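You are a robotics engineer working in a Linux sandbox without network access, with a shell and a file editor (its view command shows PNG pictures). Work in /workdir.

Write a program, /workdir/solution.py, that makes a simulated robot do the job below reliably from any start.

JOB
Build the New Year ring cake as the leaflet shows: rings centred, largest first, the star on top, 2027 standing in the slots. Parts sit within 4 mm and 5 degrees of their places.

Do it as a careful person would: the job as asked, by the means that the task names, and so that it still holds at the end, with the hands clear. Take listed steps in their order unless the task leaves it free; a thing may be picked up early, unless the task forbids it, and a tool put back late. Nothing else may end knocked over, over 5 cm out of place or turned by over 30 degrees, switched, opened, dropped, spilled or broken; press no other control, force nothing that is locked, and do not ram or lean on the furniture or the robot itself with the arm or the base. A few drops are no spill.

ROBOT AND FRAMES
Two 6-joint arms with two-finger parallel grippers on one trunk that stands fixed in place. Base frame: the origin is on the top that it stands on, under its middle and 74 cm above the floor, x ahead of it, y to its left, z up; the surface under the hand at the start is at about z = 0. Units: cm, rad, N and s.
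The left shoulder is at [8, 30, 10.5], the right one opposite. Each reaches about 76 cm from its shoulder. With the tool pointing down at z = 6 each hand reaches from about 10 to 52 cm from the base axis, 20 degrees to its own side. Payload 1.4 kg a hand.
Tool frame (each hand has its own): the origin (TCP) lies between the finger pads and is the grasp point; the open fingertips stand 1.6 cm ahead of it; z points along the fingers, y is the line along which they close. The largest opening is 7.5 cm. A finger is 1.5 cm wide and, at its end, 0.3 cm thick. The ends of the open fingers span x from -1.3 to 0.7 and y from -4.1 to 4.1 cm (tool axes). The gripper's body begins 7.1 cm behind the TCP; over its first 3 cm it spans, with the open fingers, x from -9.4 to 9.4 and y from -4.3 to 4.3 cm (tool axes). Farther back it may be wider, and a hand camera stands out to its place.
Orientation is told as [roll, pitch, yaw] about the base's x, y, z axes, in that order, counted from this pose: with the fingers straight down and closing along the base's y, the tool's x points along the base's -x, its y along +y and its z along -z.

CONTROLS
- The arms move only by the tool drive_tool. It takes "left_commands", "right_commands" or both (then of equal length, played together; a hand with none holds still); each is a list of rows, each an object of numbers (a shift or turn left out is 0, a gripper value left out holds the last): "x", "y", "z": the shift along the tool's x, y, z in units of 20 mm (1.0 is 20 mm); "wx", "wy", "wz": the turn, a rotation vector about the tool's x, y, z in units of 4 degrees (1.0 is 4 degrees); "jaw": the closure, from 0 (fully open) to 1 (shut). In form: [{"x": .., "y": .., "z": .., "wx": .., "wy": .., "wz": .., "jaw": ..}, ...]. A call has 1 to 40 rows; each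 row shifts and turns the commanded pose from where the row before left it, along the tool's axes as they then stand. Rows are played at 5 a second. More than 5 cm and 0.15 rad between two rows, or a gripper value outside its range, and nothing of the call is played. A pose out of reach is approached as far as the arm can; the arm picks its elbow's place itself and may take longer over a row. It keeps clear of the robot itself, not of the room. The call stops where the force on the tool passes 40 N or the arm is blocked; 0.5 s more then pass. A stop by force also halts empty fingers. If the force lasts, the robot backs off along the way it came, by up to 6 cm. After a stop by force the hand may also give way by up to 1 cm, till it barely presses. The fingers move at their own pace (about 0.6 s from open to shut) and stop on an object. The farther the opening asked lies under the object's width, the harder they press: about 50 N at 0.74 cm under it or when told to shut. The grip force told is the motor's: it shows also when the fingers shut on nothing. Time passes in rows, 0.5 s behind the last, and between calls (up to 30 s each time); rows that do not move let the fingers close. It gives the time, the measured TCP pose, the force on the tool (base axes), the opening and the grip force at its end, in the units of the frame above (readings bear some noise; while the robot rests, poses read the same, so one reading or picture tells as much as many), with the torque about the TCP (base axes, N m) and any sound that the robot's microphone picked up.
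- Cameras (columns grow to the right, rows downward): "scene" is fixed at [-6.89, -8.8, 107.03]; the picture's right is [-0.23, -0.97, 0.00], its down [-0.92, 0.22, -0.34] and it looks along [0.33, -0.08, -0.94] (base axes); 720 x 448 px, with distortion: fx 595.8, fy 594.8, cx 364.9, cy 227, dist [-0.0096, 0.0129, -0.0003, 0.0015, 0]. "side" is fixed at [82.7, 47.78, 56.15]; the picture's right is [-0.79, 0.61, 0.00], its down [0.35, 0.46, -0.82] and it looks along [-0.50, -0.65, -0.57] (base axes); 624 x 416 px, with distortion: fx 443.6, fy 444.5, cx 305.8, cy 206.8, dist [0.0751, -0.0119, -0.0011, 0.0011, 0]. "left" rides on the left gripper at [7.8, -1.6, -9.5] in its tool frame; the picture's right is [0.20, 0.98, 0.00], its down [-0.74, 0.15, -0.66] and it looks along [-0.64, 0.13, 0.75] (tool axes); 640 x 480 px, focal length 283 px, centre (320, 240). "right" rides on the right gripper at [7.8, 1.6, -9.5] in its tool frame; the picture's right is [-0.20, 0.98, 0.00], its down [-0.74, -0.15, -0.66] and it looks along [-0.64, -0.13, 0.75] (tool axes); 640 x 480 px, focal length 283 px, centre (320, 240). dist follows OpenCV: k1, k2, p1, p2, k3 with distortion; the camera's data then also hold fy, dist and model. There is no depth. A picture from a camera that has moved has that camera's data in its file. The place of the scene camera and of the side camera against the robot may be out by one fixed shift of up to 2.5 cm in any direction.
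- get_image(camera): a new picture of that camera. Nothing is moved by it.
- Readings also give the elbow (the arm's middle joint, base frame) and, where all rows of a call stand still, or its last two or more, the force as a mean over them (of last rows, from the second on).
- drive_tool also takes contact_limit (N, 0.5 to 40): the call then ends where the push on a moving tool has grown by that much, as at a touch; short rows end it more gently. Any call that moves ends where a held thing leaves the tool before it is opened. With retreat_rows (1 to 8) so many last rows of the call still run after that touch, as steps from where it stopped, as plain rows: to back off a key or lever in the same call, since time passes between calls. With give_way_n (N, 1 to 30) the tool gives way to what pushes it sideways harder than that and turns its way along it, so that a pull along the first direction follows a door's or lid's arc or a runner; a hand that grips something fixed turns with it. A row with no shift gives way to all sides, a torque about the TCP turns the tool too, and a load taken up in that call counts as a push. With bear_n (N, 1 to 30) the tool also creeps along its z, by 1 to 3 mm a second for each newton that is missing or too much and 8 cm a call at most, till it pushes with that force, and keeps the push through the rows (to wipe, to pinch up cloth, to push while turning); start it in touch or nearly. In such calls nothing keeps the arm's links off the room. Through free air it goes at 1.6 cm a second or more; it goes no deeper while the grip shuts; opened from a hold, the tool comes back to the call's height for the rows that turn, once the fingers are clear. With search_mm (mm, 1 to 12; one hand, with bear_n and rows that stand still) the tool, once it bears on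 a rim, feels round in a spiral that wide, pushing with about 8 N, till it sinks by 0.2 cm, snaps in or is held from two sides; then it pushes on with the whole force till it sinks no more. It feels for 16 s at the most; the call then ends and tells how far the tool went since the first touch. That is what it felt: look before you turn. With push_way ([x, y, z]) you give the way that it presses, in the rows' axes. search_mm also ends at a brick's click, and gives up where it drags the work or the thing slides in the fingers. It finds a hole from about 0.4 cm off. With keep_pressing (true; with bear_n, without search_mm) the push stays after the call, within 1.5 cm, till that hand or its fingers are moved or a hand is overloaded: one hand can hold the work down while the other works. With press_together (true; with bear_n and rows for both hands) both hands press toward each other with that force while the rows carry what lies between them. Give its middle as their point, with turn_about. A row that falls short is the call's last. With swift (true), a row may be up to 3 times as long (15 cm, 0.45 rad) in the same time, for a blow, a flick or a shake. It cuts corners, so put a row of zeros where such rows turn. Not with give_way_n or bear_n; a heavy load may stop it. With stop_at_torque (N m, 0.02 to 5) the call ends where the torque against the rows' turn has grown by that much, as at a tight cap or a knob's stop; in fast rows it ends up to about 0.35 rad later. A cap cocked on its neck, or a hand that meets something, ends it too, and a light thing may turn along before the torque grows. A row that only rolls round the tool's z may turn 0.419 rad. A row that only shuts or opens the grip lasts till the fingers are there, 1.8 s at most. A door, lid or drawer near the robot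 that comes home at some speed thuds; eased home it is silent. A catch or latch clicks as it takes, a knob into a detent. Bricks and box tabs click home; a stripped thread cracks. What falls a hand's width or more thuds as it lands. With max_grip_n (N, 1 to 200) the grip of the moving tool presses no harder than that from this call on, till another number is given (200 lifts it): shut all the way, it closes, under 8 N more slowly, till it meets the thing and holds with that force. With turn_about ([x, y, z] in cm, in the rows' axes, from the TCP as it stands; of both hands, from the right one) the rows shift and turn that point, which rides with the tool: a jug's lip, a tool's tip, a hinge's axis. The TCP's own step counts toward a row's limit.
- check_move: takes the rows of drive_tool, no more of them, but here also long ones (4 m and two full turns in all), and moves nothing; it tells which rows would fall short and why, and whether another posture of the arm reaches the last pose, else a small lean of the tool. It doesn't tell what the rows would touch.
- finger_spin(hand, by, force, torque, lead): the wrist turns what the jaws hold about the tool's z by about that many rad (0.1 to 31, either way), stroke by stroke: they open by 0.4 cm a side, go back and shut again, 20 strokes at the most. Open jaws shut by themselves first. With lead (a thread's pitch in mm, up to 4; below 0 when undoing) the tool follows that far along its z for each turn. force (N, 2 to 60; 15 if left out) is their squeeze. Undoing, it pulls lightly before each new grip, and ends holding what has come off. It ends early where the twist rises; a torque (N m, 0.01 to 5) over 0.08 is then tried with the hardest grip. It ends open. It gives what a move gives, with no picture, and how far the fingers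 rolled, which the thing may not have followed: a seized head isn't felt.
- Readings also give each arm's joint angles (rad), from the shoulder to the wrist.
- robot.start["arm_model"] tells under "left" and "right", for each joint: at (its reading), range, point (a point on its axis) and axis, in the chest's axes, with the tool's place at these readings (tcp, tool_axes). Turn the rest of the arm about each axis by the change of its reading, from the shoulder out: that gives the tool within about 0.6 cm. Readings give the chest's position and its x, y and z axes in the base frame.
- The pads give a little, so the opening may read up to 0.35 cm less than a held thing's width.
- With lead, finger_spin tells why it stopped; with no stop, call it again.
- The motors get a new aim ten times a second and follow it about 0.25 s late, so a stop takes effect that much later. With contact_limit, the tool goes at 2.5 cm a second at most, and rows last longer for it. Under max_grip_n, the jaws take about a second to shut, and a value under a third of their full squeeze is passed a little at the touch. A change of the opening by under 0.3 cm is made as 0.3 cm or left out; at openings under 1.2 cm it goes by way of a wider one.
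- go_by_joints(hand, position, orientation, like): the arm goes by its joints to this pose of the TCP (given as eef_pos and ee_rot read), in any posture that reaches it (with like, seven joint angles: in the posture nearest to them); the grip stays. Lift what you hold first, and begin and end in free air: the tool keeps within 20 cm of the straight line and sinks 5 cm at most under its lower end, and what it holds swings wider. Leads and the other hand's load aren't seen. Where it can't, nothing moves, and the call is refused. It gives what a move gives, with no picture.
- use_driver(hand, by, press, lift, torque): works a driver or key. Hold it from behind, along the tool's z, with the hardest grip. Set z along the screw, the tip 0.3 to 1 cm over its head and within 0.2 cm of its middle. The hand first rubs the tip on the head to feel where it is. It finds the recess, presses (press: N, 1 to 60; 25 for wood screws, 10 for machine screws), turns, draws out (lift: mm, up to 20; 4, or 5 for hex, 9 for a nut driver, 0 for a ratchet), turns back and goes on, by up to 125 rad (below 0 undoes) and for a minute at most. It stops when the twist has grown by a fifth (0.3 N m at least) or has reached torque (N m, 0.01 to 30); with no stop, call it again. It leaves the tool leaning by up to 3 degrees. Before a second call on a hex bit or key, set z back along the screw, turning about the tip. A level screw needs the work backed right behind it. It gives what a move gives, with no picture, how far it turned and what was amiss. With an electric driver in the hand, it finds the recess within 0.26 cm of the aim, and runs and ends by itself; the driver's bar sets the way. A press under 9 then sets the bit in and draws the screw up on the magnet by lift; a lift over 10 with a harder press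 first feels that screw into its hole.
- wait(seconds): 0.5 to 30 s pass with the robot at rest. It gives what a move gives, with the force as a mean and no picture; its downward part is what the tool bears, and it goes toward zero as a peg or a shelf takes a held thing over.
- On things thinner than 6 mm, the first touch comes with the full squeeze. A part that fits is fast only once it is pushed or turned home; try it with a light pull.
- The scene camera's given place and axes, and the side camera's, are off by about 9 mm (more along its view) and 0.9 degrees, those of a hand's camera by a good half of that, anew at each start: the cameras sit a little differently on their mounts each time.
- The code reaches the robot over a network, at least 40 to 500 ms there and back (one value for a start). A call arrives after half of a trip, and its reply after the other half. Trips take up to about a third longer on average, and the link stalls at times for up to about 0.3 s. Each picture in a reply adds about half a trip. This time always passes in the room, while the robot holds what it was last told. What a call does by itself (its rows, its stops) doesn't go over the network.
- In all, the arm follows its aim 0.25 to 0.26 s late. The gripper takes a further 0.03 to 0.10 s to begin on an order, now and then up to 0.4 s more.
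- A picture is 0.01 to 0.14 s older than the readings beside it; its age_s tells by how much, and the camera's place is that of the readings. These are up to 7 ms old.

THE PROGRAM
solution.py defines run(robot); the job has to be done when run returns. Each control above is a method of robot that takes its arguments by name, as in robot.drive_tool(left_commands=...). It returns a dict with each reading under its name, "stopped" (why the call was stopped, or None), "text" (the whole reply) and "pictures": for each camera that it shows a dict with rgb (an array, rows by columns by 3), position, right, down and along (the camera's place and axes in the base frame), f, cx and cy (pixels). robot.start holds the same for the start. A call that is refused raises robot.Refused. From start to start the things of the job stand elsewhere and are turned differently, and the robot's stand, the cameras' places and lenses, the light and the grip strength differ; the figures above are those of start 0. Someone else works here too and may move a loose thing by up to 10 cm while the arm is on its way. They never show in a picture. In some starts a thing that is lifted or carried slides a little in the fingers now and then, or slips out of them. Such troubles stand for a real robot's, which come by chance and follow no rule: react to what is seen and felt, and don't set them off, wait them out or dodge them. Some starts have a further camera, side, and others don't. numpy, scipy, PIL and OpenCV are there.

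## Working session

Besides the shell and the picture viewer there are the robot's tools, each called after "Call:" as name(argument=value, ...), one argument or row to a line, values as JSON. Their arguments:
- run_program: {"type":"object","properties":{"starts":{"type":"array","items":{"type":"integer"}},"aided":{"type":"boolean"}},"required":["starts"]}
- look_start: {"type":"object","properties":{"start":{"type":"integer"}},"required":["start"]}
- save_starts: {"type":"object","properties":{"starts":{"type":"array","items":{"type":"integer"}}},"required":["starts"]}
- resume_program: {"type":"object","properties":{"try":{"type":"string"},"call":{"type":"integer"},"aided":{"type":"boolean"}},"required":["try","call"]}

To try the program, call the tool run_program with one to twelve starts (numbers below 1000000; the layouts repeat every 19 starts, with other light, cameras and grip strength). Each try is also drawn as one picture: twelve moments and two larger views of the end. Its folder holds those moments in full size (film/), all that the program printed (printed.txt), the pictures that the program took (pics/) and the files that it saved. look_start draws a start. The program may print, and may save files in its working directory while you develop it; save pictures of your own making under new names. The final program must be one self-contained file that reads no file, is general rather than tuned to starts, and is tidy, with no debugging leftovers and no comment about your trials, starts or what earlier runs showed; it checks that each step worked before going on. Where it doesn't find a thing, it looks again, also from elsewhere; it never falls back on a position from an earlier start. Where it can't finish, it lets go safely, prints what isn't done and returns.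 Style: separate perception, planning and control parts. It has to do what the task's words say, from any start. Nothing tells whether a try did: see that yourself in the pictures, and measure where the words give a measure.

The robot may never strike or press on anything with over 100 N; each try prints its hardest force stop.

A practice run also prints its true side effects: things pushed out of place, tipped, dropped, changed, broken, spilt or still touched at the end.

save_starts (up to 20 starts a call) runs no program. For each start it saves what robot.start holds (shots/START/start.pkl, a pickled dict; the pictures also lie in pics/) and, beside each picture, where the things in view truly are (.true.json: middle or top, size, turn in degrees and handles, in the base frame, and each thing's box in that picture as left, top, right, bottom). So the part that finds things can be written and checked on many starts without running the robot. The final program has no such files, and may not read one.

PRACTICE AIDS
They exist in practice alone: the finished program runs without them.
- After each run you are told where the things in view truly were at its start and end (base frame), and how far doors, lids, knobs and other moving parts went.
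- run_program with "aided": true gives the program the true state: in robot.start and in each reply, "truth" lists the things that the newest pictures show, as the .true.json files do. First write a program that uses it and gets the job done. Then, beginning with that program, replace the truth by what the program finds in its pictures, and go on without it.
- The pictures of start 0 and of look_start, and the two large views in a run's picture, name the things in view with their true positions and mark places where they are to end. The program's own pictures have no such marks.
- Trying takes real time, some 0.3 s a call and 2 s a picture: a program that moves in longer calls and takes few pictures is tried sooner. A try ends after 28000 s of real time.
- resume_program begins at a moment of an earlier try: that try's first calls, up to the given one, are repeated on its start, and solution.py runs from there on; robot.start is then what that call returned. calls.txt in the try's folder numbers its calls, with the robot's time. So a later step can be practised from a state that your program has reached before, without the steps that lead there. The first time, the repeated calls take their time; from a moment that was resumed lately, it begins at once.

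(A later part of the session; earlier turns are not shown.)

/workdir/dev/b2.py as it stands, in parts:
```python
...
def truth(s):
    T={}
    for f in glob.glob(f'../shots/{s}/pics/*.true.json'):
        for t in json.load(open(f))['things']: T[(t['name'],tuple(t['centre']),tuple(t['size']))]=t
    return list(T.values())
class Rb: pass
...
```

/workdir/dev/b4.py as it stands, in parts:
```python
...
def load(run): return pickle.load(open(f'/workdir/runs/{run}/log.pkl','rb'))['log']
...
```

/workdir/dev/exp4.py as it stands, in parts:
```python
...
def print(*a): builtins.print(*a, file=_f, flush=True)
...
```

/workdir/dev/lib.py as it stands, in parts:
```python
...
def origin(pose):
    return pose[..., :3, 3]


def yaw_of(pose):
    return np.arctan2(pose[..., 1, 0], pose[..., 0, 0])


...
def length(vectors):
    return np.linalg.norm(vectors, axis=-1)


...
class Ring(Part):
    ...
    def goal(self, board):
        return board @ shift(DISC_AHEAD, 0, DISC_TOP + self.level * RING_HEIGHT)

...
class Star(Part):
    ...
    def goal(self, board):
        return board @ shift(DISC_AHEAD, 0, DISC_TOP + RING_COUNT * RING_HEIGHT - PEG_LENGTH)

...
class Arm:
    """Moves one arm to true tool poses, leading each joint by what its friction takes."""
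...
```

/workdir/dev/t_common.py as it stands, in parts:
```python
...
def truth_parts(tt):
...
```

```bash
cd /workdir && cat src/60_plan.py src/70_arm.py
```

```text
# ======================================================================================
# Planning
# ======================================================================================

LIFT = 2.5
STAND_BACK = 5.0
CLUTTER_TOP = 2.0
REGRASP_COST = 8.0


def hand_spheres(side, opening):
    """Spheres (x, y, z, radius) in the tool frame that enclose the hand but for its tips."""
    half = opening / 2
    finger = [(0.0, half + 0.3, -1.0, 0.7), (-2.3, half, -1.2, 0.5), (-4.7, half, -3.8, 0.5),
              (0.0, half + 1.0, -3.5, 0.9), (0.0, half + 1.8, -5.8, 1.0)]
    fingers = [(x, sign * y, z, radius) for x, y, z, radius in finger for sign in (-1, 1)]
    body = [(x, y, -7.2, 1.7) for x in (-7.8, -4.4, -1.0) for y in (-3.3, 0.0, 3.3)]
    camera = [(*apply(nominal_mount(side), (0, 0, -1.2)), 3.0), (3.5, 0.0, -10.5, 2.8)]
    return np.array(fingers + body + camera + [(-4.4, 0, -12.0, 4.0), (-4.4, 0, -17.0, 4.5)])


@dataclass
class Surroundings:
    """What the hand keeps clear of: upright columns (x, y, radius, top) on a known patch."""

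    columns: np.ndarray
    patch: np.ndarray

    def clearance(self, centres, radii):
        x, y, radius, top = self.columns.T
        aside = np.hypot(centres[..., :1] - x, centres[..., 1:2] - y) - radius
        above = centres[..., 2:] - top
        apart = np.where((aside > 0) & (above > 0), np.hypot(aside, above), np.maximum(aside, above))
        return (np.minimum(apart.min(-1), centres[..., 2] - CLUTTER_TOP) - radii).min(-1)

    def overhang(self, centres, radii):
        """How far low parts of the hand stand out over ground where tall things may be."""
        beyond = (centres[..., :2] @ self.patch[:, :2].T + self.patch[:, 2]).max(-1)
        return (beyond + radii - 0.2 * centres[..., 2]).max(-1)


def room_for(arm, joints, room, opening, load=None):
    """The clearance of the arm in these postures, and its overhang."""
    frames = [arm.calibration.base() @ frame for frame in link_frames(np.nan_to_num(joints))]
    spheres = hand_spheres(arm.side, opening)
    if load is not None:
        spheres = np.vstack([spheres, load])
    forearm = np.stack([origin(frames[3]), (origin(frames[2]) + origin(frames[3])) / 2], -2)
    centres = np.concatenate([apply(frames[6], spheres[:, :3]), forearm], -2)
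    radii = np.r_[spheres[:, 3], 5.0, 4.0]
    return room.clearance(centres, radii), room.overhang(centres, radii)


def own_clearance(arm, joints):
    return self_clearance(arm.calibration.readings(np.nan_to_num(joints))) - 0.7


def posture_cost(arm, tools, room, opening):
    """How awkward it is for the arm to hold these tool poses; infinite where it cannot."""
    joints = arm.solve(tools)
    margin = joint_margin(joints)
    cost = np.full(margin.shape, np.inf)
    usable = margin > 0.06
    joints, margin = joints[usable], margin[usable]
    clearance, overhang = room_for(arm, joints, room, opening)
    own = own_clearance(arm, joints)
    cost[usable] = (4 * np.maximum(0.25 - margin, 0) + 0.15 * joints[:, 5] ** 2
                    + 0.5 * (joints[:, 4] - np.pi / 2) ** 2
                    + np.maximum(2.0 - clearance, 0) ** 2 / 2 + np.maximum(1.0 - own, 0)
                    + np.maximum(overhang - 1.0, 0) / 2
                    + np.where((clearance < -0.3) | (own < 0), np.inf, 0))
    return cost


def lifted(tools, height=LIFT):
    return shift(z=height) @ tools


def standing_back(tools):
    return lifted(tools) @ shift(z=-STAND_BACK)


def handling_cost(arm, part, poses, grip, room):
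    """For each way to hold the part and each pose of it, the cost to take it or set it down."""
    tools = poses @ grip.poses[:, None]
    stages = [(tools, grip.opening), (tools, grip.width), (lifted(tools), grip.opening),
              (standing_back(tools), grip.opening)]
    if part.swing:
        stages += [(lifted(poses @ part.swung(share) @ grip.poses[:, None], height), grip.width)
                   for share, height in ((0.5, 0.0), (1.0, LIFT))]
    cost = np.max([posture_cost(arm, stage, room, opening) for stage, opening in stages], 0)
    return cost + 4 * tilt_of(tools @ FINGERS_DOWN) ** 2


@dataclass
class Transfer:
    """How an arm takes a part: the tool's pose on it, and the part's pose at both ends."""

    arm: "Arm"
    grip: Grip
    grasp: np.ndarray
    start: np.ndarray
    goal: np.ndarray
    cost: float


def plan_transfer(arms, part, goals, room, extra=0.0):
    """The cheapest way to bring the part to one of the goals, each with its extra cost."""
    plans = []
    starts = part.pose @ part.symmetries
    for arm, grip in itertools.product(arms, part.grips()):
        take, put = (handling_cost(arm, part, poses, grip, room) for poses in (starts, goals))
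        rolls = [np.nan_to_num(arm.solve(poses @ grip.poses[:, None]))[..., 5]
                 for poses in (starts, goals)]
        cost = (take[:, :, None] + (put + extra)[:, None] + grip.cost + arm.start_up_cost
                + part.swing * (rolls[0][:, :, None] - rolls[1][:, None]) ** 2)
        grasp, start, goal = np.unravel_index(cost.argmin(), cost.shape)
        plans.append(Transfer(arm, grip, grip.poses[grasp], starts[start], goals[goal], cost.min()))
    return min(plans, key=lambda plan: plan.cost)


def plan_move(arms, part, goal, room, free_spots):
    """The next transfer: to the goal, or to a free spot from which another grasp leads there."""
    goals = goal @ part.symmetries
    direct = plan_transfer(arms, part, goals, room)
    if direct.cost < REGRASP_COST or not len(free_spots):
        return direct
    stops = (shift(*np.transpose(free_spots))[:, None] @ Ring.symmetries[::2]).reshape(-1, 4, 4)
    onward = np.min([(handling_cost(arm, part, stops, grip, room) + grip.cost + arm.start_up_cost
                      + handling_cost(arm, part, goals, grip, room).min(1, keepdims=True)).min(0)
                     for arm, grip in itertools.product(arms, part.grips())], 0)
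    staged = plan_transfer(arms, part, stops, room, onward + REGRASP_COST)
    return min(direct, staged, key=lambda plan: plan.cost)


def plan_view(arm, target, distance, room):
    """A posture whose camera looks down on the target as steeply as may be."""
    tools = aiming(arm, target, *grid((distance, distance + 4.0), span(2.4, 0.2),
                                      np.arange(-0.6, 0.7, 0.1), span(0.6, 0.2)))
    slant = np.arccos(unit(origin(tools @ arm.calibration.mount()) - target)[:, 2])
    cost = posture_cost(arm, tools, room, FULL_OPENING) + 10 * slant ** 2
    return arm.solve(tools[cost.argmin()])


def raised(arm, joints, height):
    """A posture with the tool at this height, leaning out and drawn in only as needed."""
    tool = forward(joints)
    if tool[2, 3] >= height:
        return joints
    lean, inward = grid(np.arange(0, 0.9, 0.1), np.arange(-6.0, 22.0, 2.0))
    plane = upright(tool[0, 3], tool[1, 3], tool[2, 3], joints[0])
    postures = backward(plane @ shift(-inward, 0, height - tool[2, 3]) @ turn("y", -lean)
                        @ inverse(plane) @ tool)
    cost = np.where(joint_margin(postures) > 0.06, 20 * lean + np.abs(inward), np.inf)
    return postures[cost.argmin()] if np.isfinite(cost.min()) else joints


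def plan_route(arm, goal, room, opening, load=None):
    """The corners of the shortest joint-space route that keeps well clear of everything."""
    start = arm.joints
    routes = [[goal]]
    for height in range(8, 37, 4):
        first, second = raised(arm, start, height), raised(arm, goal, height)
        routes += [[first, goal], [second, goal], [first, second, goal]]

    def cost(route):
        joints = np.vstack([np.linspace(a, b, 20) for a, b in zip([start] + route, route)])
        way = np.r_[0, np.cumsum(length(np.diff(origin(forward(joints)), axis=0)))]
        clearance, overhang = room_for(arm, joints, room, opening, load)
        wanted = np.minimum(clearance[0] + 0.3 * way, clearance[-1] + 0.3 * (way[-1] - way))
        allowed = max(overhang[0], overhang[-1], 1.0)
        return (way[-1] + 60 * max((np.minimum(wanted, 3.5) - clearance).max(), 0)
                + 100 * max(-own_clearance(arm, joints).min(), 0)
                + 10 * max(overhang.max() - allowed, 0))

    return min(routes, key=cost)


def aiming(arm, target, distance, yaw, pitch, roll=0.0, pixel=(0.0, -100.0)):
    """Tool poses whose camera has the target at this distance and offset from its centre."""
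    tools = turn("z", yaw) @ turn("y", pitch) @ turn("x", roll) @ FINGERS_DOWN
    mount = arm.calibration.mount()
    ray = mount[:3, :3] @ unit(np.array([*pixel, 283.0]))
    offset = origin(mount) + np.multiply.outer(distance, ray)
    tools[..., :3, 3] = target - (tools[..., :3, :3] @ offset[..., None])[..., 0]
    return tools


def plan_calibration(arm, board, room, count=9):
    """Postures, as unlike as may be, that all have the board in view from a safe height."""
    tools = aiming(arm, origin(board), *grid((23.0, 28.0, 34.0, 40.0), span(2.4, 0.4),
                                             (-0.7, -0.45, -0.2, 0.05), (-0.3, 0.0, 0.3)))
    joints = arm.solve(tools)
    joints = joints[(joint_margin(joints) > 0.1) & (np.abs(joints[:, 5]) < 1.7)]
    clearance, overhang = room_for(arm, joints, room, FULL_OPENING)
    joints = joints[(clearance > 5.0) & (overhang < 0.0) & (own_clearance(arm, joints) > 2.0)]
    scaled = joints * (1.0, 1.5, 1.5, 1.5, 1.5, 0.7)
    chosen = [length(scaled - np.median(scaled, 0)).argmin()]
    while len(chosen) < count:
        chosen.append(length(scaled[:, None] - scaled[chosen]).min(1).argmax())
    return sorted(joints[chosen], key=lambda posture: posture[5])


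# ======================================================================================
# Control: one arm
# ======================================================================================


class Arm:
    """Moves one arm to true tool poses, leading each joint by what its friction takes."""

    FRICTION = np.array([0.005, 0.005, 0.011, 0.010, 0.010, 0.008])
    LOAD_FRICTION = np.array([0.0, 0.25, 0.0, 0.0, 0.0, 0.0])
    PRESLIDE = np.array([0.0032, 0.001, 0.0005, 0.0015, 0.003, 0.0015])

    def __init__(self, robot, side):
        self.robot = robot
        self.side = side
        self.foot = shift(*robot.start["arm_model"][side]["point"][0][:2])
        self.calibration = Calibration(self.foot, nominal_mount(side))
        self.friction = self.FRICTION
        self.start_up_cost = 2.0
        self.note(robot.start)
        self.aim = self.readings

    def note(self, reply):
        pose = shift(*reply[f"{self.side}_eef_pos"])
        pose[:3, :3] = Rotation.from_euler("xyz", reply[f"{self.side}_ee_rot"]).as_matrix()
        self.readings = backward(inverse(self.foot) @ pose @ FINGERS_DOWN)
        self.opening = reply[f"{self.side}_gripper_width"]

    @property
    def tool(self):
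        return self.calibration.tool(self.readings)

    @property
    def joints(self):
        return self.calibration.true_joints(self.readings)

    def solve(self, tools):
        return backward(inverse(self.calibration.base()) @ tools)

    def anchor(self, readings):
        """Gives the arm an absolute aim, from which later rows count."""
        pose = self.foot @ forward(readings) @ FINGERS_DOWN
        angles = Rotation.from_matrix(pose[:3, :3]).as_euler("xyz")
        self.note(self.robot.go_by_joints(hand=self.side, position=origin(pose).tolist(),
                                          orientation=angles.tolist()))
        self.aim = readings

    def play(self, rows, **options):
        for first in range(0, len(rows), 40):
            reply = self.robot.drive_tool(**{f"{self.side}_commands": rows[first:first + 40]},
                                          **options)
            self.note(reply)
            if reply["stopped"]:
                self.aim = self.readings
                raise Trouble(f"the {self.side} arm was stopped: {reply['stopped']}")

    def load_factor(self, readings):
        return 1 + self.LOAD_FRICTION * np.abs(gravity_torques(readings))

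    def follow(self, path, opening=None):
        """Runs through true joint angles, one row for each."""
        wanted = self.calibration.readings(np.asarray(path))
        steps = np.diff([self.readings, *wanted], axis=0)
        lead, aims = self.aim - self.readings, [self.aim]
        for readings, step, band in zip(wanted, steps, self.friction * self.load_factor(wanted)):
            stuck = np.abs(readings - self.readings) < 0.025
            full = np.sign(step) * np.maximum(band, stuck * np.sign(step) * lead)
            lead = full + (lead - full) * np.exp(-np.abs(step) / self.PRESLIDE)
            aims.append(readings + lead)
        poses = forward(aims)
        moves = to_step(inverse(poses[:-1]) @ poses[1:]) / np.repeat([2.0, np.radians(4)], 3)
        rows = [dict(zip(("x", "y", "z", "wx", "wy", "wz"), move.tolist())) for move in moves]
        if opening is not None:
            rows[0]["jaw"] = float(np.clip(1 - opening / FULL_OPENING, 0, 1))
        self.aim = aims[-1]
        self.play(rows)
        return steps[-3:].sum(0)

    def travel(self, corners, opening=None, speed=3.0, learn=True):
        """Goes through postures on straight lines in joint space, easing in and out."""
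        corners = np.array([self.joints, *corners])
        dense = np.vstack([np.linspace(a, b, 20, endpoint=False)
                           for a, b in zip(corners, corners[1:])] + [corners[-1:]])
        poses = forward(dense)
        moves = to_step(inverse(poses[:-1]) @ poses[1:])
        way = np.r_[0, np.cumsum(np.maximum(length(moves[:, :3]), 32 * length(moves[:, 3:])))]
        count = int(np.ceil(way[-1] / speed)) + 3
        pace = np.minimum(1, np.minimum((np.arange(count) + 1) / 2,
                                        0.14 * (count - np.arange(count)) ** 1.5))
        marks = np.cumsum(pace) / pace.sum() * way[-1]
        path = np.stack([np.interp(marks, way, column) for column in dense.T], -1)
        last = self.follow(path, opening)
        if learn:
            met = np.sign(last) * (self.aim - self.readings) / self.load_factor(self.readings)
            met = np.clip(met, 0.4 * self.FRICTION, 2.0 * self.FRICTION)
            self.friction = self.friction + 0.15 * (met - self.friction) * (np.abs(last) > 0.015)

    def line(self, tool, opening=None, speed=1.5, learn=True):
        """Goes straight to a tool pose."""
        corners = self.solve(between(self.tool, tool, np.linspace(0, 1, 5)[1:]))
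        if joint_margin(corners).min() < -0.2:
            raise Trouble(f"the {self.side} arm cannot reach")
        self.travel(corners, opening, speed, learn)

    def settle(self, tool, tolerance=0.08, tries=4):
        """Works the joints to where the tool is within tolerance (cm) of the pose."""
        for _ in range(tries):
            error = to_step(inverse(tool) @ self.tool)
            if length(error[:3]) < tolerance and length(error[3:]) < 0.015:
                break
            now, goal = self.joints, self.solve(tool)
            goal = np.where(np.abs(goal - now) > 0.0008, goal, now)
            self.follow([(now + goal) / 2, goal])

    def set_opening(self, opening, **options):
        jaw = float(np.clip(1 - opening / FULL_OPENING, 0, 1))
        self.play([{"jaw": jaw}], **options)

    def picture(self):
        return self.robot.get_image(camera=self.side)["pictures"][self.side]

    def look(self):
        view = View(self.picture(), self.calibration.camera(self.readings))
        view.hide_hand(self.tool, self.opening)
        return view


class Trouble(Exception):
    """A step did not go as it should."""
```

```bash
cd /workdir && cat dev/build.sh dev/t_common.py dev/t8.py dev/b2.py
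```

```text
#!/bin/bash
# build.sh [extra.py]
cd /workdir; cat src/[0-9]*.py > dev/lib.py; cat dev/lib.py $@ > solution.py; python3 -m py_compile solution.py
import pickle, builtins
np.set_printoptions(precision=2, suppress=True, linewidth=170)
_f = open('trace.txt', 'w')
def tr(*a): builtins.print(*a, file=_f, flush=True)
LOG = []; FRIC = []; LAST = {}
_note = Arm.note
def note(self, reply):
    _note(self, reply); LAST.update(reply)
Arm.note = note
_follow = Arm.follow
def follow(self, path, opening=None):
    q0, a0 = self.readings, self.aim
    r = _follow(self, path, opening)
    FRIC.append(dict(side=self.side, q0=q0, a0=a0, want=self.calibration.readings(np.asarray(path)), aim=self.aim, q=self.readings, t=LAST['time'], F=LAST[self.side + '_ft_force'], M=LAST[self.side + '_torque'], fr=self.friction))
    return r
Arm.follow = follow
def truth_parts(tt):
    parts = [Ring(i) for i in range(10)] + [Star()] + [Figure(d, i) for i, d in enumerate('2027')]
    twos = [t for t in tt if 'two' in t['name']]
    for p in parts:
        if isinstance(p, Ring): t = [t for t in tt if 'ring' in t['name'] and abs(t['size'][0] - 2 * p.radius) < .3][0]
        elif isinstance(p, Star): t = [t for t in tt if 'star' in t['name']][0]
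        elif p.digit == '2': t = twos.pop(0)
        else: t = [t for t in tt if {'0': 'zero', '7': 'seven'}[p.digit] in t['name']][0]
        p.pose = upright(*t['centre'][:2], t['foot_top_z'][0], np.radians(t['yaw'] + 90)); p.t = t; p.i = tt.index(t)
    B = [t for t in tt if 'board' in t['name']][0]
    return upright(*B['centre'][:2], 0, np.radians(B['yaw'] + 90)), parts
def surround(board, parts, skip=None):
    cols = [c for p in parts if p is not skip for c in p.columns()] + [(0, 0, 5, 200)]
    pts = np.vstack([(circle(12) * r)[:, :2] + (x, y) for x, y, r, _ in cols] + [apply(board, [(12.5, 11, 0), (12.5, -11, 0)])[:, :2], [(-15, 65), (-15, -65), (30, 45), (30, -45)]])
    return Surroundings(np.array(cols), ConvexHull(pts).equations)
def snap(arm, tag, **kw):
    pic = arm.picture()
    LOG.append(dict(tag=tag, side=arm.side, pic=pic, q=arm.readings, cam=arm.calibration.camera(arm.readings), tool=arm.tool, opening=arm.opening, truth=LAST.get('truth'), **kw))
    return pic
def park(arm):
    s = 1 if arm.side == 'left' else -1
    up = raised(arm, arm.joints, 24)
    arm.travel([up, np.array([s * 1.75, -0.2, 1.7, 1.3, np.pi / 2, 0])], speed=4.0)
def calibrate(arm, board, room):
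    shots = []
    for q in plan_calibration(arm, board, room):
        arm.travel(plan_route(arm, q, room, 7.5), speed=4.0)
        shots.append((arm.readings, snap(arm, 'cal')))
    M, sh = measure_mount([p for _, p in shots], arm.side, arm.opening)
    c = arm.calibration = Calibration(arm.foot, M); F = []
    for q, p in shots:
        v = View(p, c.camera(q)); v.hide_hand(c.tool(q), 7.5)
        f = measure_board(v, board, 3 if c.sightings else 7); F.append(round(float(f.share), 2))
        if f.share > .55 and f.count > 70: c.learn(q, board @ inverse(f.pose) @ v.pose, board, f.covariance)
    tr('cal', sh, origin(M), F, c.values[:2], np.degrees(c.values[2:8]))

ARMS = []
def run(robot):
    try: main(robot)
    finally: pickle.dump(dict(log=LOG, fric=FRIC, start=robot.start, cal={a.side: (a.calibration.seen_mount, a.calibration.values) for a in ARMS}), open('log.pkl', 'wb'))
def prelude(robot, both=False):
    L, R = Arm(robot, 'left'), Arm(robot, 'right'); ARMS.extend([L, R])
    board, parts = truth_parts(robot.wait(seconds=0.5)['truth'])
    for a in (L, R):
        a.anchor(raised(a, a.joints, 16)); park(a)
    snap(R, 'park'); LOG[-1]['pic'] = robot.get_image(camera='scene')['pictures']['scene']
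    if both: calibrate(L, board, surround(board, parts)); park(L)
    calibrate(R, board, surround(board, parts))
    return L, R, board, parts
def main(robot):
    L, a, board, parts = prelude(robot)
    c0 = origin(parts[0].goal(board))
    def tp(p): t = LAST['truth'][p.i]; return '%s T%d z%.1f' % (np.array(t['centre'][:2]) - c0[:2], t['tilt'], t['centre'][2] - .7)
    def V(tag):
        v = View(snap(a, tag, part=p.i), a.calibration.camera(a.readings)); v.hide_hand(a.tool, a.opening); return v
    for i, p in enumerate(parts[:10]):
        p.pose = shift(*LAST['truth'][p.i]['centre'][:2], .4)
        t = plan_transfer(a, p, p.goal(board), surround(board, parts, p)); G, A, B = t.grasp, t.start, t.goal
        tr('ring', i, 'cost %.1f pitch %.1f swing %d' % (t.cost, tilt_of(G @ FINGERS_DOWN), np.degrees(p.swing)), 'yaws', np.degrees([yaw_of(A), yaw_of(B), yaw_of(G @ FINGERS_DOWN)]))
        if not np.isfinite(t.cost): break
        a.travel(plan_route(a, a.solve(standing_back(A @ G)), surround(board, parts), p.opening), opening=p.opening)
        f = fit_ring(V('before'), p, around(A), [1, 1, .3, .02, .02]); A[:3, 3] = origin(f.pose)
        a.line(lifted(A @ G, 2.0)); a.settle(lifted(A @ G, 2.0), .15)
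        f2 = fit_ring(V('near'), p, around(A), [.3, .3, .2, .02, .02]); A[:3, 3] = origin(f2.pose); T = A @ G
        tr('    seen', '%.2f %.2f' % (f.share, f2.share), f.values[:3], f2.values[:3])
        a.line(T, learn=False); a.settle(T, .12, 2)
        def st(tag, *x): tr('   ', tag, '%.2f/%-2.0f' % (a.opening, LAST['right_grip_force']), tp(p), '| lower', tp(parts[i - 1]) if i else '', *x)
        def held(tag):
            f, P = measure_held_ring(V(tag), p, a.tool @ inverse(G))
            st(tag, '| fit %.2f/%d s %.2f roll %.0f' % (f.share, f.count, SQUASH + f.values[6], np.degrees(f.values[3])), 'err', apply(P, .7 * UP) - LAST['truth'][p.i]['centre'])
            v = f.values; pinch = shift(0, -p.lever, .7)
            flat = inverse(pinch @ upright(*v[:3], v[5]) @ inverse(pinch)) @ G
            return inverse(P) @ a.tool, flat, SQUASH + v[6]
        try:
            a.set_opening(0, max_grip_n=p.squeeze); a.note(robot.wait(seconds=1.5))
            g, flat, s = held('shut'); A = a.tool @ inverse(flat)
            sh = np.linspace(0, 1, 7)[1:]
            if p.swing: a.travel(list(a.solve(A @ p.swung(sh, s) @ flat)), speed=2.0)
            a.line(lifted(A @ p.swung(1, s) @ flat)); g, flat, s = held('up')
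            def d(): return (p.middle + .6 - p.far_side(s) - .4) if i and p.swing else 0
            over = lifted(B @ shift(0, d(), 0) @ p.swung(1, s) @ g, 2)
            load = np.c_[apply(inverse(g), p.spheres[:, :3]), p.spheres[:, 3]]
            a.travel(plan_route(a, a.solve(over), surround(board, parts, p), 1.2, load), speed=2.5); g, flat, s = held('over')
            if p.swing:
                sh = np.linspace(1, 0, 7)
                a.travel(list(a.solve(lifted(B @ shift(0, d(), 0) @ p.swung(sh, s) @ between(flat, g, sh), .1))), speed=1.5); g, flat, s = held('down')
                h = .1
            else: h = .3; flat = g
            T = lifted(B @ flat, h); a.line(T, learn=False); a.settle(T, .1, 3)
            for k in range(3):
                g, flat, s = held('hover')
                if not p.swing: flat = g
                T = lifted(B @ flat, h)
                if length((origin(T) - origin(a.tool))[:2]) < .1: break
                a.settle(T, .08, 3)
            a.settle(lifted(B @ flat, -.2), .1, 1); held('low')
        except Trouble as e: tr(e); break
        a.set_opening(min(p.width + 1.0, 7.5)); st('open')
        T = a.tool; a.line(lifted(T)); a.line(standing_back(T)); f = fit_ring(V('placed'), p, around(p.goal(board)), [.4, .4, .1, .01, .01])
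        p.pose = p.goal(board)
        a.travel(plan_route(a, plan_view(a, origin(p.pose), 13 + 1.3 * p.radius, surround(board, parts)), surround(board, parts), 3.0))
        f2 = fit_ring(V('above'), p, around(p.goal(board)), [.4, .4, .1, .01, .01])
        tr('    checks %.2f %s %.2f %s' % (f.share, origin(f.pose) - origin(p.pose), f2.share, origin(f2.pose) - origin(p.pose)))
        tr('   stack', ' | '.join(tp(q) for q in parts[:i + 1]))
from lib import *
exec(open('t_common.py').read())
import time,json,glob,sys
def truth(s):
    T={}
    for f in glob.glob(f'../shots/{s}/pics/*.true.json'):
        for t in json.load(open(f))['things']: T[(t['name'],tuple(t['centre']),tuple(t['size']))]=t
    return list(T.values())
class Rb: pass
if __name__=='__main__':
  for s in map(int,sys.argv[1:]) if sys.argv[1:] else range(19):
    r=Rb();r.start=pickle.load(open(f'../shots/{s}/start.pkl','rb'))
    try: board,parts=truth_parts(truth(s))
    except Exception as e: print(s,'missing');continue
    A=[Arm(r,'right'),Arm(r,'left')];out=[];t0=time.time(); A[0].start_up_cost=0
    spots=[origin(p.pose) for p in parts[:6]]
    for p in parts:
      for k in range(2):
        t=plan_move(A,p,p.goal(board),surround(board,parts,p),spots if not isinstance(p,Ring) else [])
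        t.arm.start_up_cost=0
        pit=np.arctan2(t.grasp[2,0],-t.grasp[2,2])
        out.append('%s%.0f%s%+d'%(t.arm.side[0] if t.arm.side=='left' else '',t.cost,'/' if isinstance(p,Ring) else 'F' if t.grip.width<1 else 'E',round(10*pit)))
        p.pose=t.goal
        if length(origin(t.goal)-origin(p.goal(board)))<.1: break
        out[-1]+='>'
    print('%2d %2.0fs'%(s,time.time()-t0),' '.join(out))
```

```bash
cd /workdir && ls runs shots/14 shots/14/pics && cat dev/mont.py dev/show.py dev/b4.py && python3 - <<'E'
import cv2, numpy as np
ims=[cv2.imread(f'shots/{s}/pics/000_scene.png') for s in (0,2,14,6)]
ims=[cv2.resize(i,(720,448)) for i in ims]
cv2.imwrite('v/a.png',np.vstack([np.hstack(ims[:2]),np.hstack(ims[2:])]))
E
```

```text
runs:
002_start2
003_start0
004_start11
004_start2
004_start3
005_start16
006_start4
007_start16
007_start5
008_start16
009_start0
009_start17
009_start5
009_start8
010_start5
010_start8
011_start5
011_start8
012_start5
013_start5
014_start5
015_start8
016_start8
017_start8
018_start5
018_start8
019_start17
019_start8
020_start14
021_start14
022_start14

shots/14:
pics
start.pkl

shots/14/pics:
000_left.json
000_left.png
000_left.true.json
000_right.json
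000_right.png
000_right.true.json
000_scene.json
000_scene.png
000_scene.true.json
000_side.json
000_side.png
000_side.true.json
import sys,cv2,numpy as np
def mont(ims,n=2,out='/workdir/v/a.png',scale=1):
    h=max(i.shape[0] for i in ims); w=max(i.shape[1] for i in ims)
    ims=[np.pad(i,((0,h-i.shape[0]),(0,w-i.shape[1]),(0,0))) for i in ims]
    while len(ims)%n: ims.append(ims[0]*0)
    m=np.vstack([np.hstack(ims[i:i+n]) for i in range(0,len(ims),n)])
    if scale!=1: m=cv2.resize(m,None,fx=scale,fy=scale,interpolation=cv2.INTER_AREA if scale<1 else cv2.INTER_CUBIC)
    cv2.imwrite(out,m)
if __name__=='__main__':
    ims=[]
    for f in sys.argv[3:]:
        i=cv2.imread(f); cv2.putText(i,f.split('/')[-1],(5,i.shape[0]-8),0,0.7,(0,255,0),2); ims.append(i)
    mont(ims,int(sys.argv[1]),scale=float(sys.argv[2]))
import sys,pickle,cv2
from mont import mont
D=pickle.load(open(f'../runs/{sys.argv[1]}/log.pkl','rb'))
L=D['log']
if len(sys.argv)==2: print([(i,e['tag']) for i,e in enumerate(L)])
else:
    ims=[]
    for i in sys.argv[4:]:
        e=L[int(i)];im=e['pic']['rgb'][:,:,::-1].copy();cv2.putText(im,f"{i} {e['tag']}",(5,470),0,.8,(0,255,0),2);ims.append(im)
    mont(ims,int(sys.argv[2]),scale=float(sys.argv[3]))
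from lib import *
import pickle
from mont import mont
np.set_printoptions(precision=2,suppress=True,linewidth=170)
def view_of(e):
    v=View(e['pic'],e['cam']);v.hide_hand(e['tool'],e['opening']);return v
def load(run): return pickle.load(open(f'/workdir/runs/{run}/log.pkl','rb'))['log']
def ring_of(t): return Ring(int(round((16-t['size'][0])/1.2)))
def draw(v,model,pose,im=None,k=2,col=None):
    if im is None: im=cv2.resize(v.rgb[:,:,::-1].astype('u1'),None,fx=k,fy=k,interpolation=cv2.INTER_CUBIC)
    o=outline_in(v,model,pose)
    if len(o.points)==0: return im
    px,n=o.seen_in(v,pose);d,f=model.edges(v,pose,o,px,n,2);ok=f&(np.abs(d)<2*model.roughness)
    for p,s in zip(px,ok):
        cv2.circle(im,tuple(((p+.5)*k-.5).round().astype(int).tolist()),1,col or ((0,255,0) if s else (255,0,255)),-1)
    return im
```

View /workdir/v/a.png

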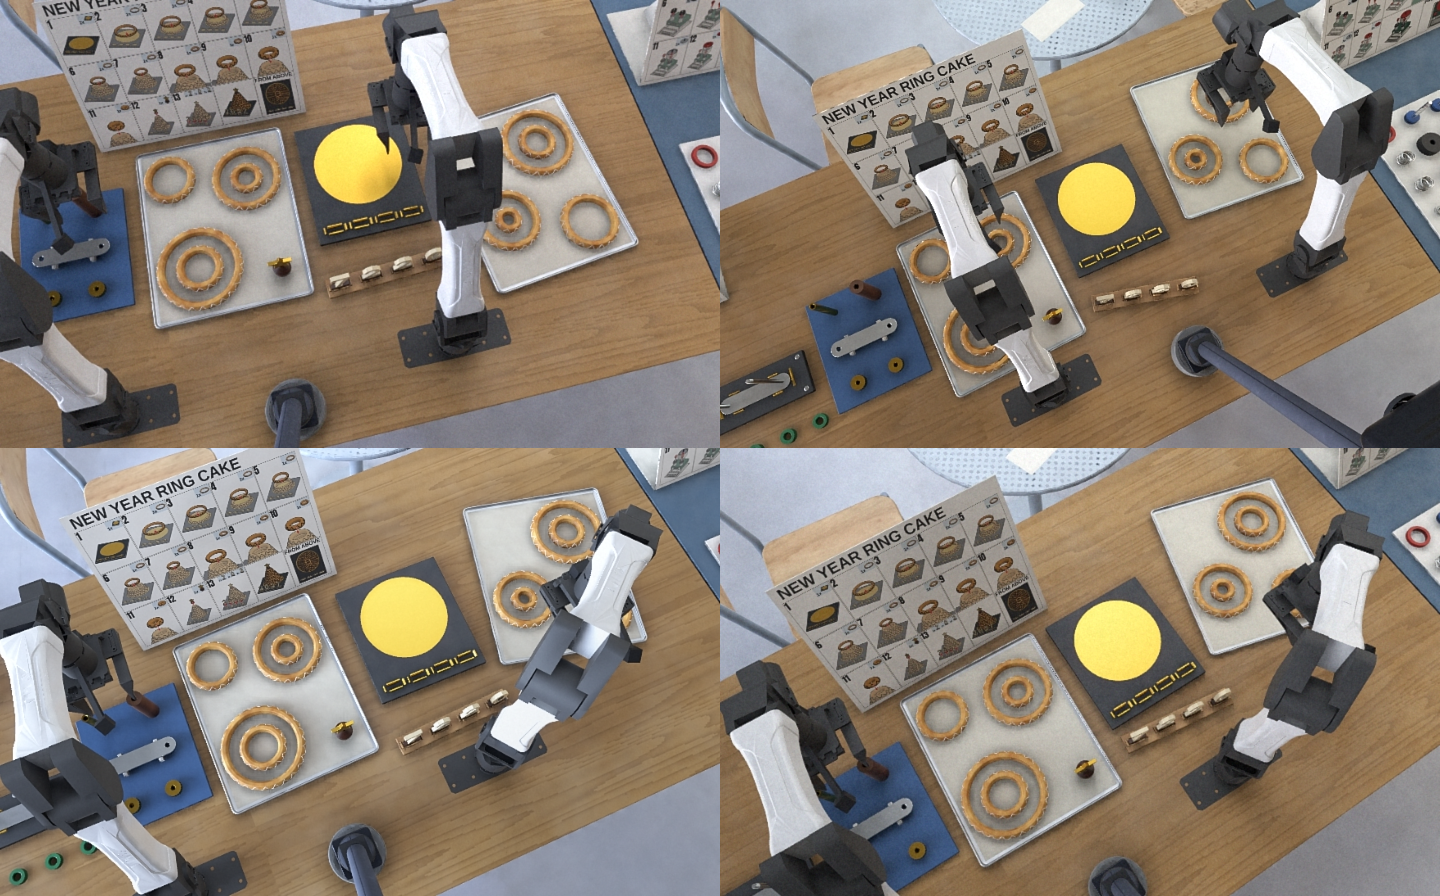

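```bash
cd /workdir && dev/build.sh && cd dev && time python3 b2.py
```

```text
 0  3s 3/-4 5/-5 3/-4 2/-2 3/-3 inf/-7 2/-3 9/-3 2/-4 4/-4 3E-5 1E-1 l9F-8 1F+0 1E-1
 1  4s 3/-4 6/-4 2/-3 2/-2 2/-3 5/-6 2/-3 10/-3 2/-4 5/-4 13F-3> 3E-5 1F-2 l9F-8 1F-1 1F-1
 2  3s inf/-7 5/-4 l4/-3 3/-4 3/-4 l7/-4 l2/-3 9/-4 l3/-4 3/-5 l15F-1> l5E-7 l1F-2 l0F-2 l0F-2 l1F-2
 3  3s 4/-5 5/-4 3/-4 2/-2 4/-3 inf/-7 2/-3 10/-3 2/-4 5/-5 3E-5 1F-1 2F+1 l9F-7 1E-1
 4  3s 4/-5 6/-5 3/-4 2/-2 2/-2 inf/-7 2/-3 11/-4 2/-4 6/-5 3E-5 1F-2 l9F-8 1F-1 1F-1
 5  2s 3/-4 5/-3 3/-4 2/-2 2/-2 inf/-7 2/-3 10/-3 2/-4 4/-4 3E-5 1E-1 2F+0 1F+0 1E-1
 6  5s 2/-3 6/-5 2/-2 2/-1 2/-2 6/-5 2/-3 11/-4 2/-3 8/-4 11E-2> 2E-5 1F-1 infE-8 infE-8 1E-1
 7  3s 4/-4 6/-5 3/-4 2/-2 2/-3 inf/-7 2/-3 11/-5 2/-4 6/-5 3E-5 1F-1 2F+1 l9F-7 1E-1
 8  4s 3/-4 5/-3 2/-3 2/-2 3/-3 inf/-7 2/-3 9/-3 2/-4 4/-5 12F-1> 3E-5 1E-1 l9F-8 1F+0 1F-1
 9  3s 4/-5 6/-5 3/-4 2/-2 4/-4 inf/-7 2/-3 10/-4 2/-4 6/-5 3E-5 1F-2 l9F-8 1F-1 1F-1
10  5s 2/-2 6/-4 2/-2 2/-1 4/-3 5/-5 2/-3 11/-4 2/-3 7/-4 12E-2> 2E-5 1F-1 infE-8 l18F-7> 2F-2 1E-1
11  2s inf/-7 5/-5 l4/-3 3/-4 4/-4 l8/-4 l2/-3 7/-5 l3/-4 l3/-5 l14E+0> l5E-7 l1F-2 1F-3 1F-2 1F-3
12  2s 3/-4 6/-5 3/-4 2/-2 2/-2 inf/-7 2/-3 10/-4 3/-4 6/-4 3E-5 1E-1 l9F-8 1F+0 1F-1
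13  2s 3/-4 6/-5 3/-4 2/-2 2/-2 inf/-7 2/-3 11/-4 2/-4 7/-5 3E-5 1E-1 l7F-7 2F-1 1F-1
14  4s 3/-3 6/-4 2/-3 2/-1 2/-2 6/-6 2/-3 10/-3 2/-4 6/-4 11E-2> 2E-5 l4F-5 infE-8 l16F-7> 2F-2 1E-1
15  4s 2/-3 5/-2 2/-2 2/-1 3/-3 5/-5 2/-3 9/-3 2/-3 4/-4 12E-2> 2E-5 l4F-5 infE-8 l16F-7> 2F-2 1E-1
16  2s 3/-4 5/-4 3/-4 2/-2 4/-3 inf/-7 2/-3 10/-4 2/-4 5/-5 3E-5 1E-1 1F+0 1F+0 1E-1
17  3s 3/-4 6/-4 2/-2 2/-2 2/-3 4/-6 2/-3 10/-4 2/-4 5/-4 13F-3> 3E-5 1E-1 2F+0 1F+0 1E-1
18  2s 3/-4 6/-5 3/-4 2/-2 2/-3 inf/-7 2/-3 11/-4 2/-4 6/-5 3E-5 1E+0 2F+1 2F+1 1E-2
real	0m57.366s
user	0m51.586s
sys	0m3.987s
```

```bash
cd /workdir/dev && cat > b13.py <<'E'
from b2 import *
for s in range(19):
    r=Rb();r.start=pickle.load(open(f'../shots/{s}/start.pkl','rb'))
    board,parts=truth_parts(truth(s))
    fr=origin(Arm(r,'right').foot);fl=origin(Arm(r,'left').foot)
    c=origin(parts[0].goal(board))
    print('%2d'%s,'disc',c[:2].round(0),'yaw %3.0f'%np.degrees(yaw_of(board)),'R%.0f L%.0f'%(length(c-fr),length(c-fl)),'| r5',origin(parts[5].pose)[:2].round(0),'R%.0f L%.0f'%(length(origin(parts[5].pose)-fr),length(origin(parts[5].pose)-fl)),'| r0',origin(parts[0].pose)[:2].round(0),'R%.0f'%length(origin(parts[0].pose)-fr),'| star',origin(parts[10].pose)[:2].round(0),'%3.0f'%np.degrees(yaw_of(parts[10].pose)),'| figs',[(p.digit,round(length(origin(p.pose)-fr))) for p in parts[11:]],'%3.0f'%np.degrees(yaw_of(parts[11].pose)))
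E
python3 b13.py
```

```text
 0 disc [ 43. -21.] yaw   1 R39 L63 | r5 [48. 16.] R63 L45 | r0 [29. 13.] R49 | star [25. -2.]   0 | figs [('2', 19), ('0', 15), ('2', 16), ('7', 23)]   3
 1 disc [ 43. -21.] yaw  -3 R38 L63 | r5 [43. 16.] R59 L39 | r0 [24. 14.] R47 | star [20. -1.]  -1 | figs [('2', 19), ('0', 13), ('2', 15), ('7', 23)]  -3
 2 disc [39.  4.] yaw  -1 R47 L42 | r5 [42. 42.] R81 L38 | r0 [22. 38.] R70 | star [19. 23.]   1 | figs [('2', 38), ('0', 26), ('2', 32), ('7', 44)] -15
 3 disc [ 44. -21.] yaw   0 R39 L64 | r5 [48. 17.] R63 L44 | r0 [29. 13.] R49 | star [26. -2.]   0 | figs [('2', 16), ('0', 16), ('2', 15), ('7', 20)]  13
 4 disc [ 44. -21.] yaw   0 R39 L64 | r5 [48. 17.] R63 L44 | r0 [29. 13.] R49 | star [25. -2.]   0 | figs [('2', 20), ('0', 13), ('2', 16), ('7', 25)] -16
 5 disc [ 44. -21.] yaw   0 R39 L64 | r5 [48. 16.] R63 L44 | r0 [29. 12.] R48 | star [26. -3.]   2 | figs [('2', 19), ('0', 17), ('2', 17), ('7', 23)]   4
 6 disc [ 39. -26.] yaw   0 R33 L65 | r5 [44. 11.] R56 L42 | r0 [24.  8.] R43 | star [20. -6.]  -2 | figs [('2', 15), ('0', 13), ('2', 13), ('7', 19)]  -7
 7 disc [ 44. -21.] yaw  -1 R40 L63 | r5 [49. 16.] R63 L45 | r0 [29. 13.] R49 | star [25. -2.]  -2 | figs [('2', 16), ('0', 16), ('2', 15), ('7', 20)]  14
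 8 disc [ 45. -21.] yaw   2 R40 L64 | r5 [43. 17.] R60 L39 | r0 [24. 13.] R47 | star [21. -2.]   2 | figs [('2', 20), ('0', 14), ('2', 16), ('7', 24)] -10
 9 disc [ 45. -21.] yaw  -3 R40 L65 | r5 [49. 17.] R63 L45 | r0 [29. 14.] R49 | star [26. -1.]  -1 | figs [('2', 20), ('0', 13), ('2', 16), ('7', 24)] -14
10 disc [ 39. -26.] yaw  -4 R33 L65 | r5 [44. 11.] R56 L42 | r0 [24.  8.] R42 | star [20. -6.]  -2 | figs [('2', 14), ('0', 12), ('2', 12), ('7', 18)]  -7
11 disc [41.  5.] yaw   0 R49 L43 | r5 [44. 42.] R81 L39 | r0 [24. 39.] R71 | star [20. 24.]  -2 | figs [('2', 38), ('0', 26), ('2', 32), ('7', 44)] -26
12 disc [ 42. -21.] yaw  -2 R37 L63 | r5 [50. 16.] R63 L46 | r0 [30. 12.] R49 | star [26. -2.]   0 | figs [('2', 18), ('0', 14), ('2', 15), ('7', 23)]   1
13 disc [ 44. -21.] yaw   0 R39 L64 | r5 [47. 17.] R62 L43 | r0 [28. 13.] R49 | star [25. -2.]   1 | figs [('2', 18), ('0', 12), ('2', 14), ('7', 22)]  -2
14 disc [ 38. -26.] yaw  -1 R32 L65 | r5 [44. 12.] R57 L42 | r0 [25.  9.] R43 | star [21. -6.]   1 | figs [('2', 11), ('0', 11), ('2', 9), ('7', 15)]   2
15 disc [ 39. -26.] yaw   0 R33 L65 | r5 [44. 11.] R56 L42 | r0 [24.  8.] R43 | star [20. -6.]  -2 | figs [('2', 12), ('0', 12), ('2', 10), ('7', 16)]   3
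16 disc [ 44. -21.] yaw   0 R39 L64 | r5 [47. 16.] R62 L43 | r0 [28. 13.] R48 | star [24. -2.]   0 | figs [('2', 23), ('0', 19), ('2', 20), ('7', 27)]   1
17 disc [ 43. -21.] yaw  -1 R38 L63 | r5 [40. 17.] R58 L37 | r0 [21. 13.] R46 | star [18. -2.]   1 | figs [('2', 20), ('0', 17), ('2', 17), ('7', 24)]   6
18 disc [ 46. -21.] yaw   0 R41 L64 | r5 [50. 16.] R63 L46 | r0 [30. 12.] R49 | star [26. -2.]   0 | figs [('2', 18), ('0', 20), ('2', 19), ('7', 20)]  23
```

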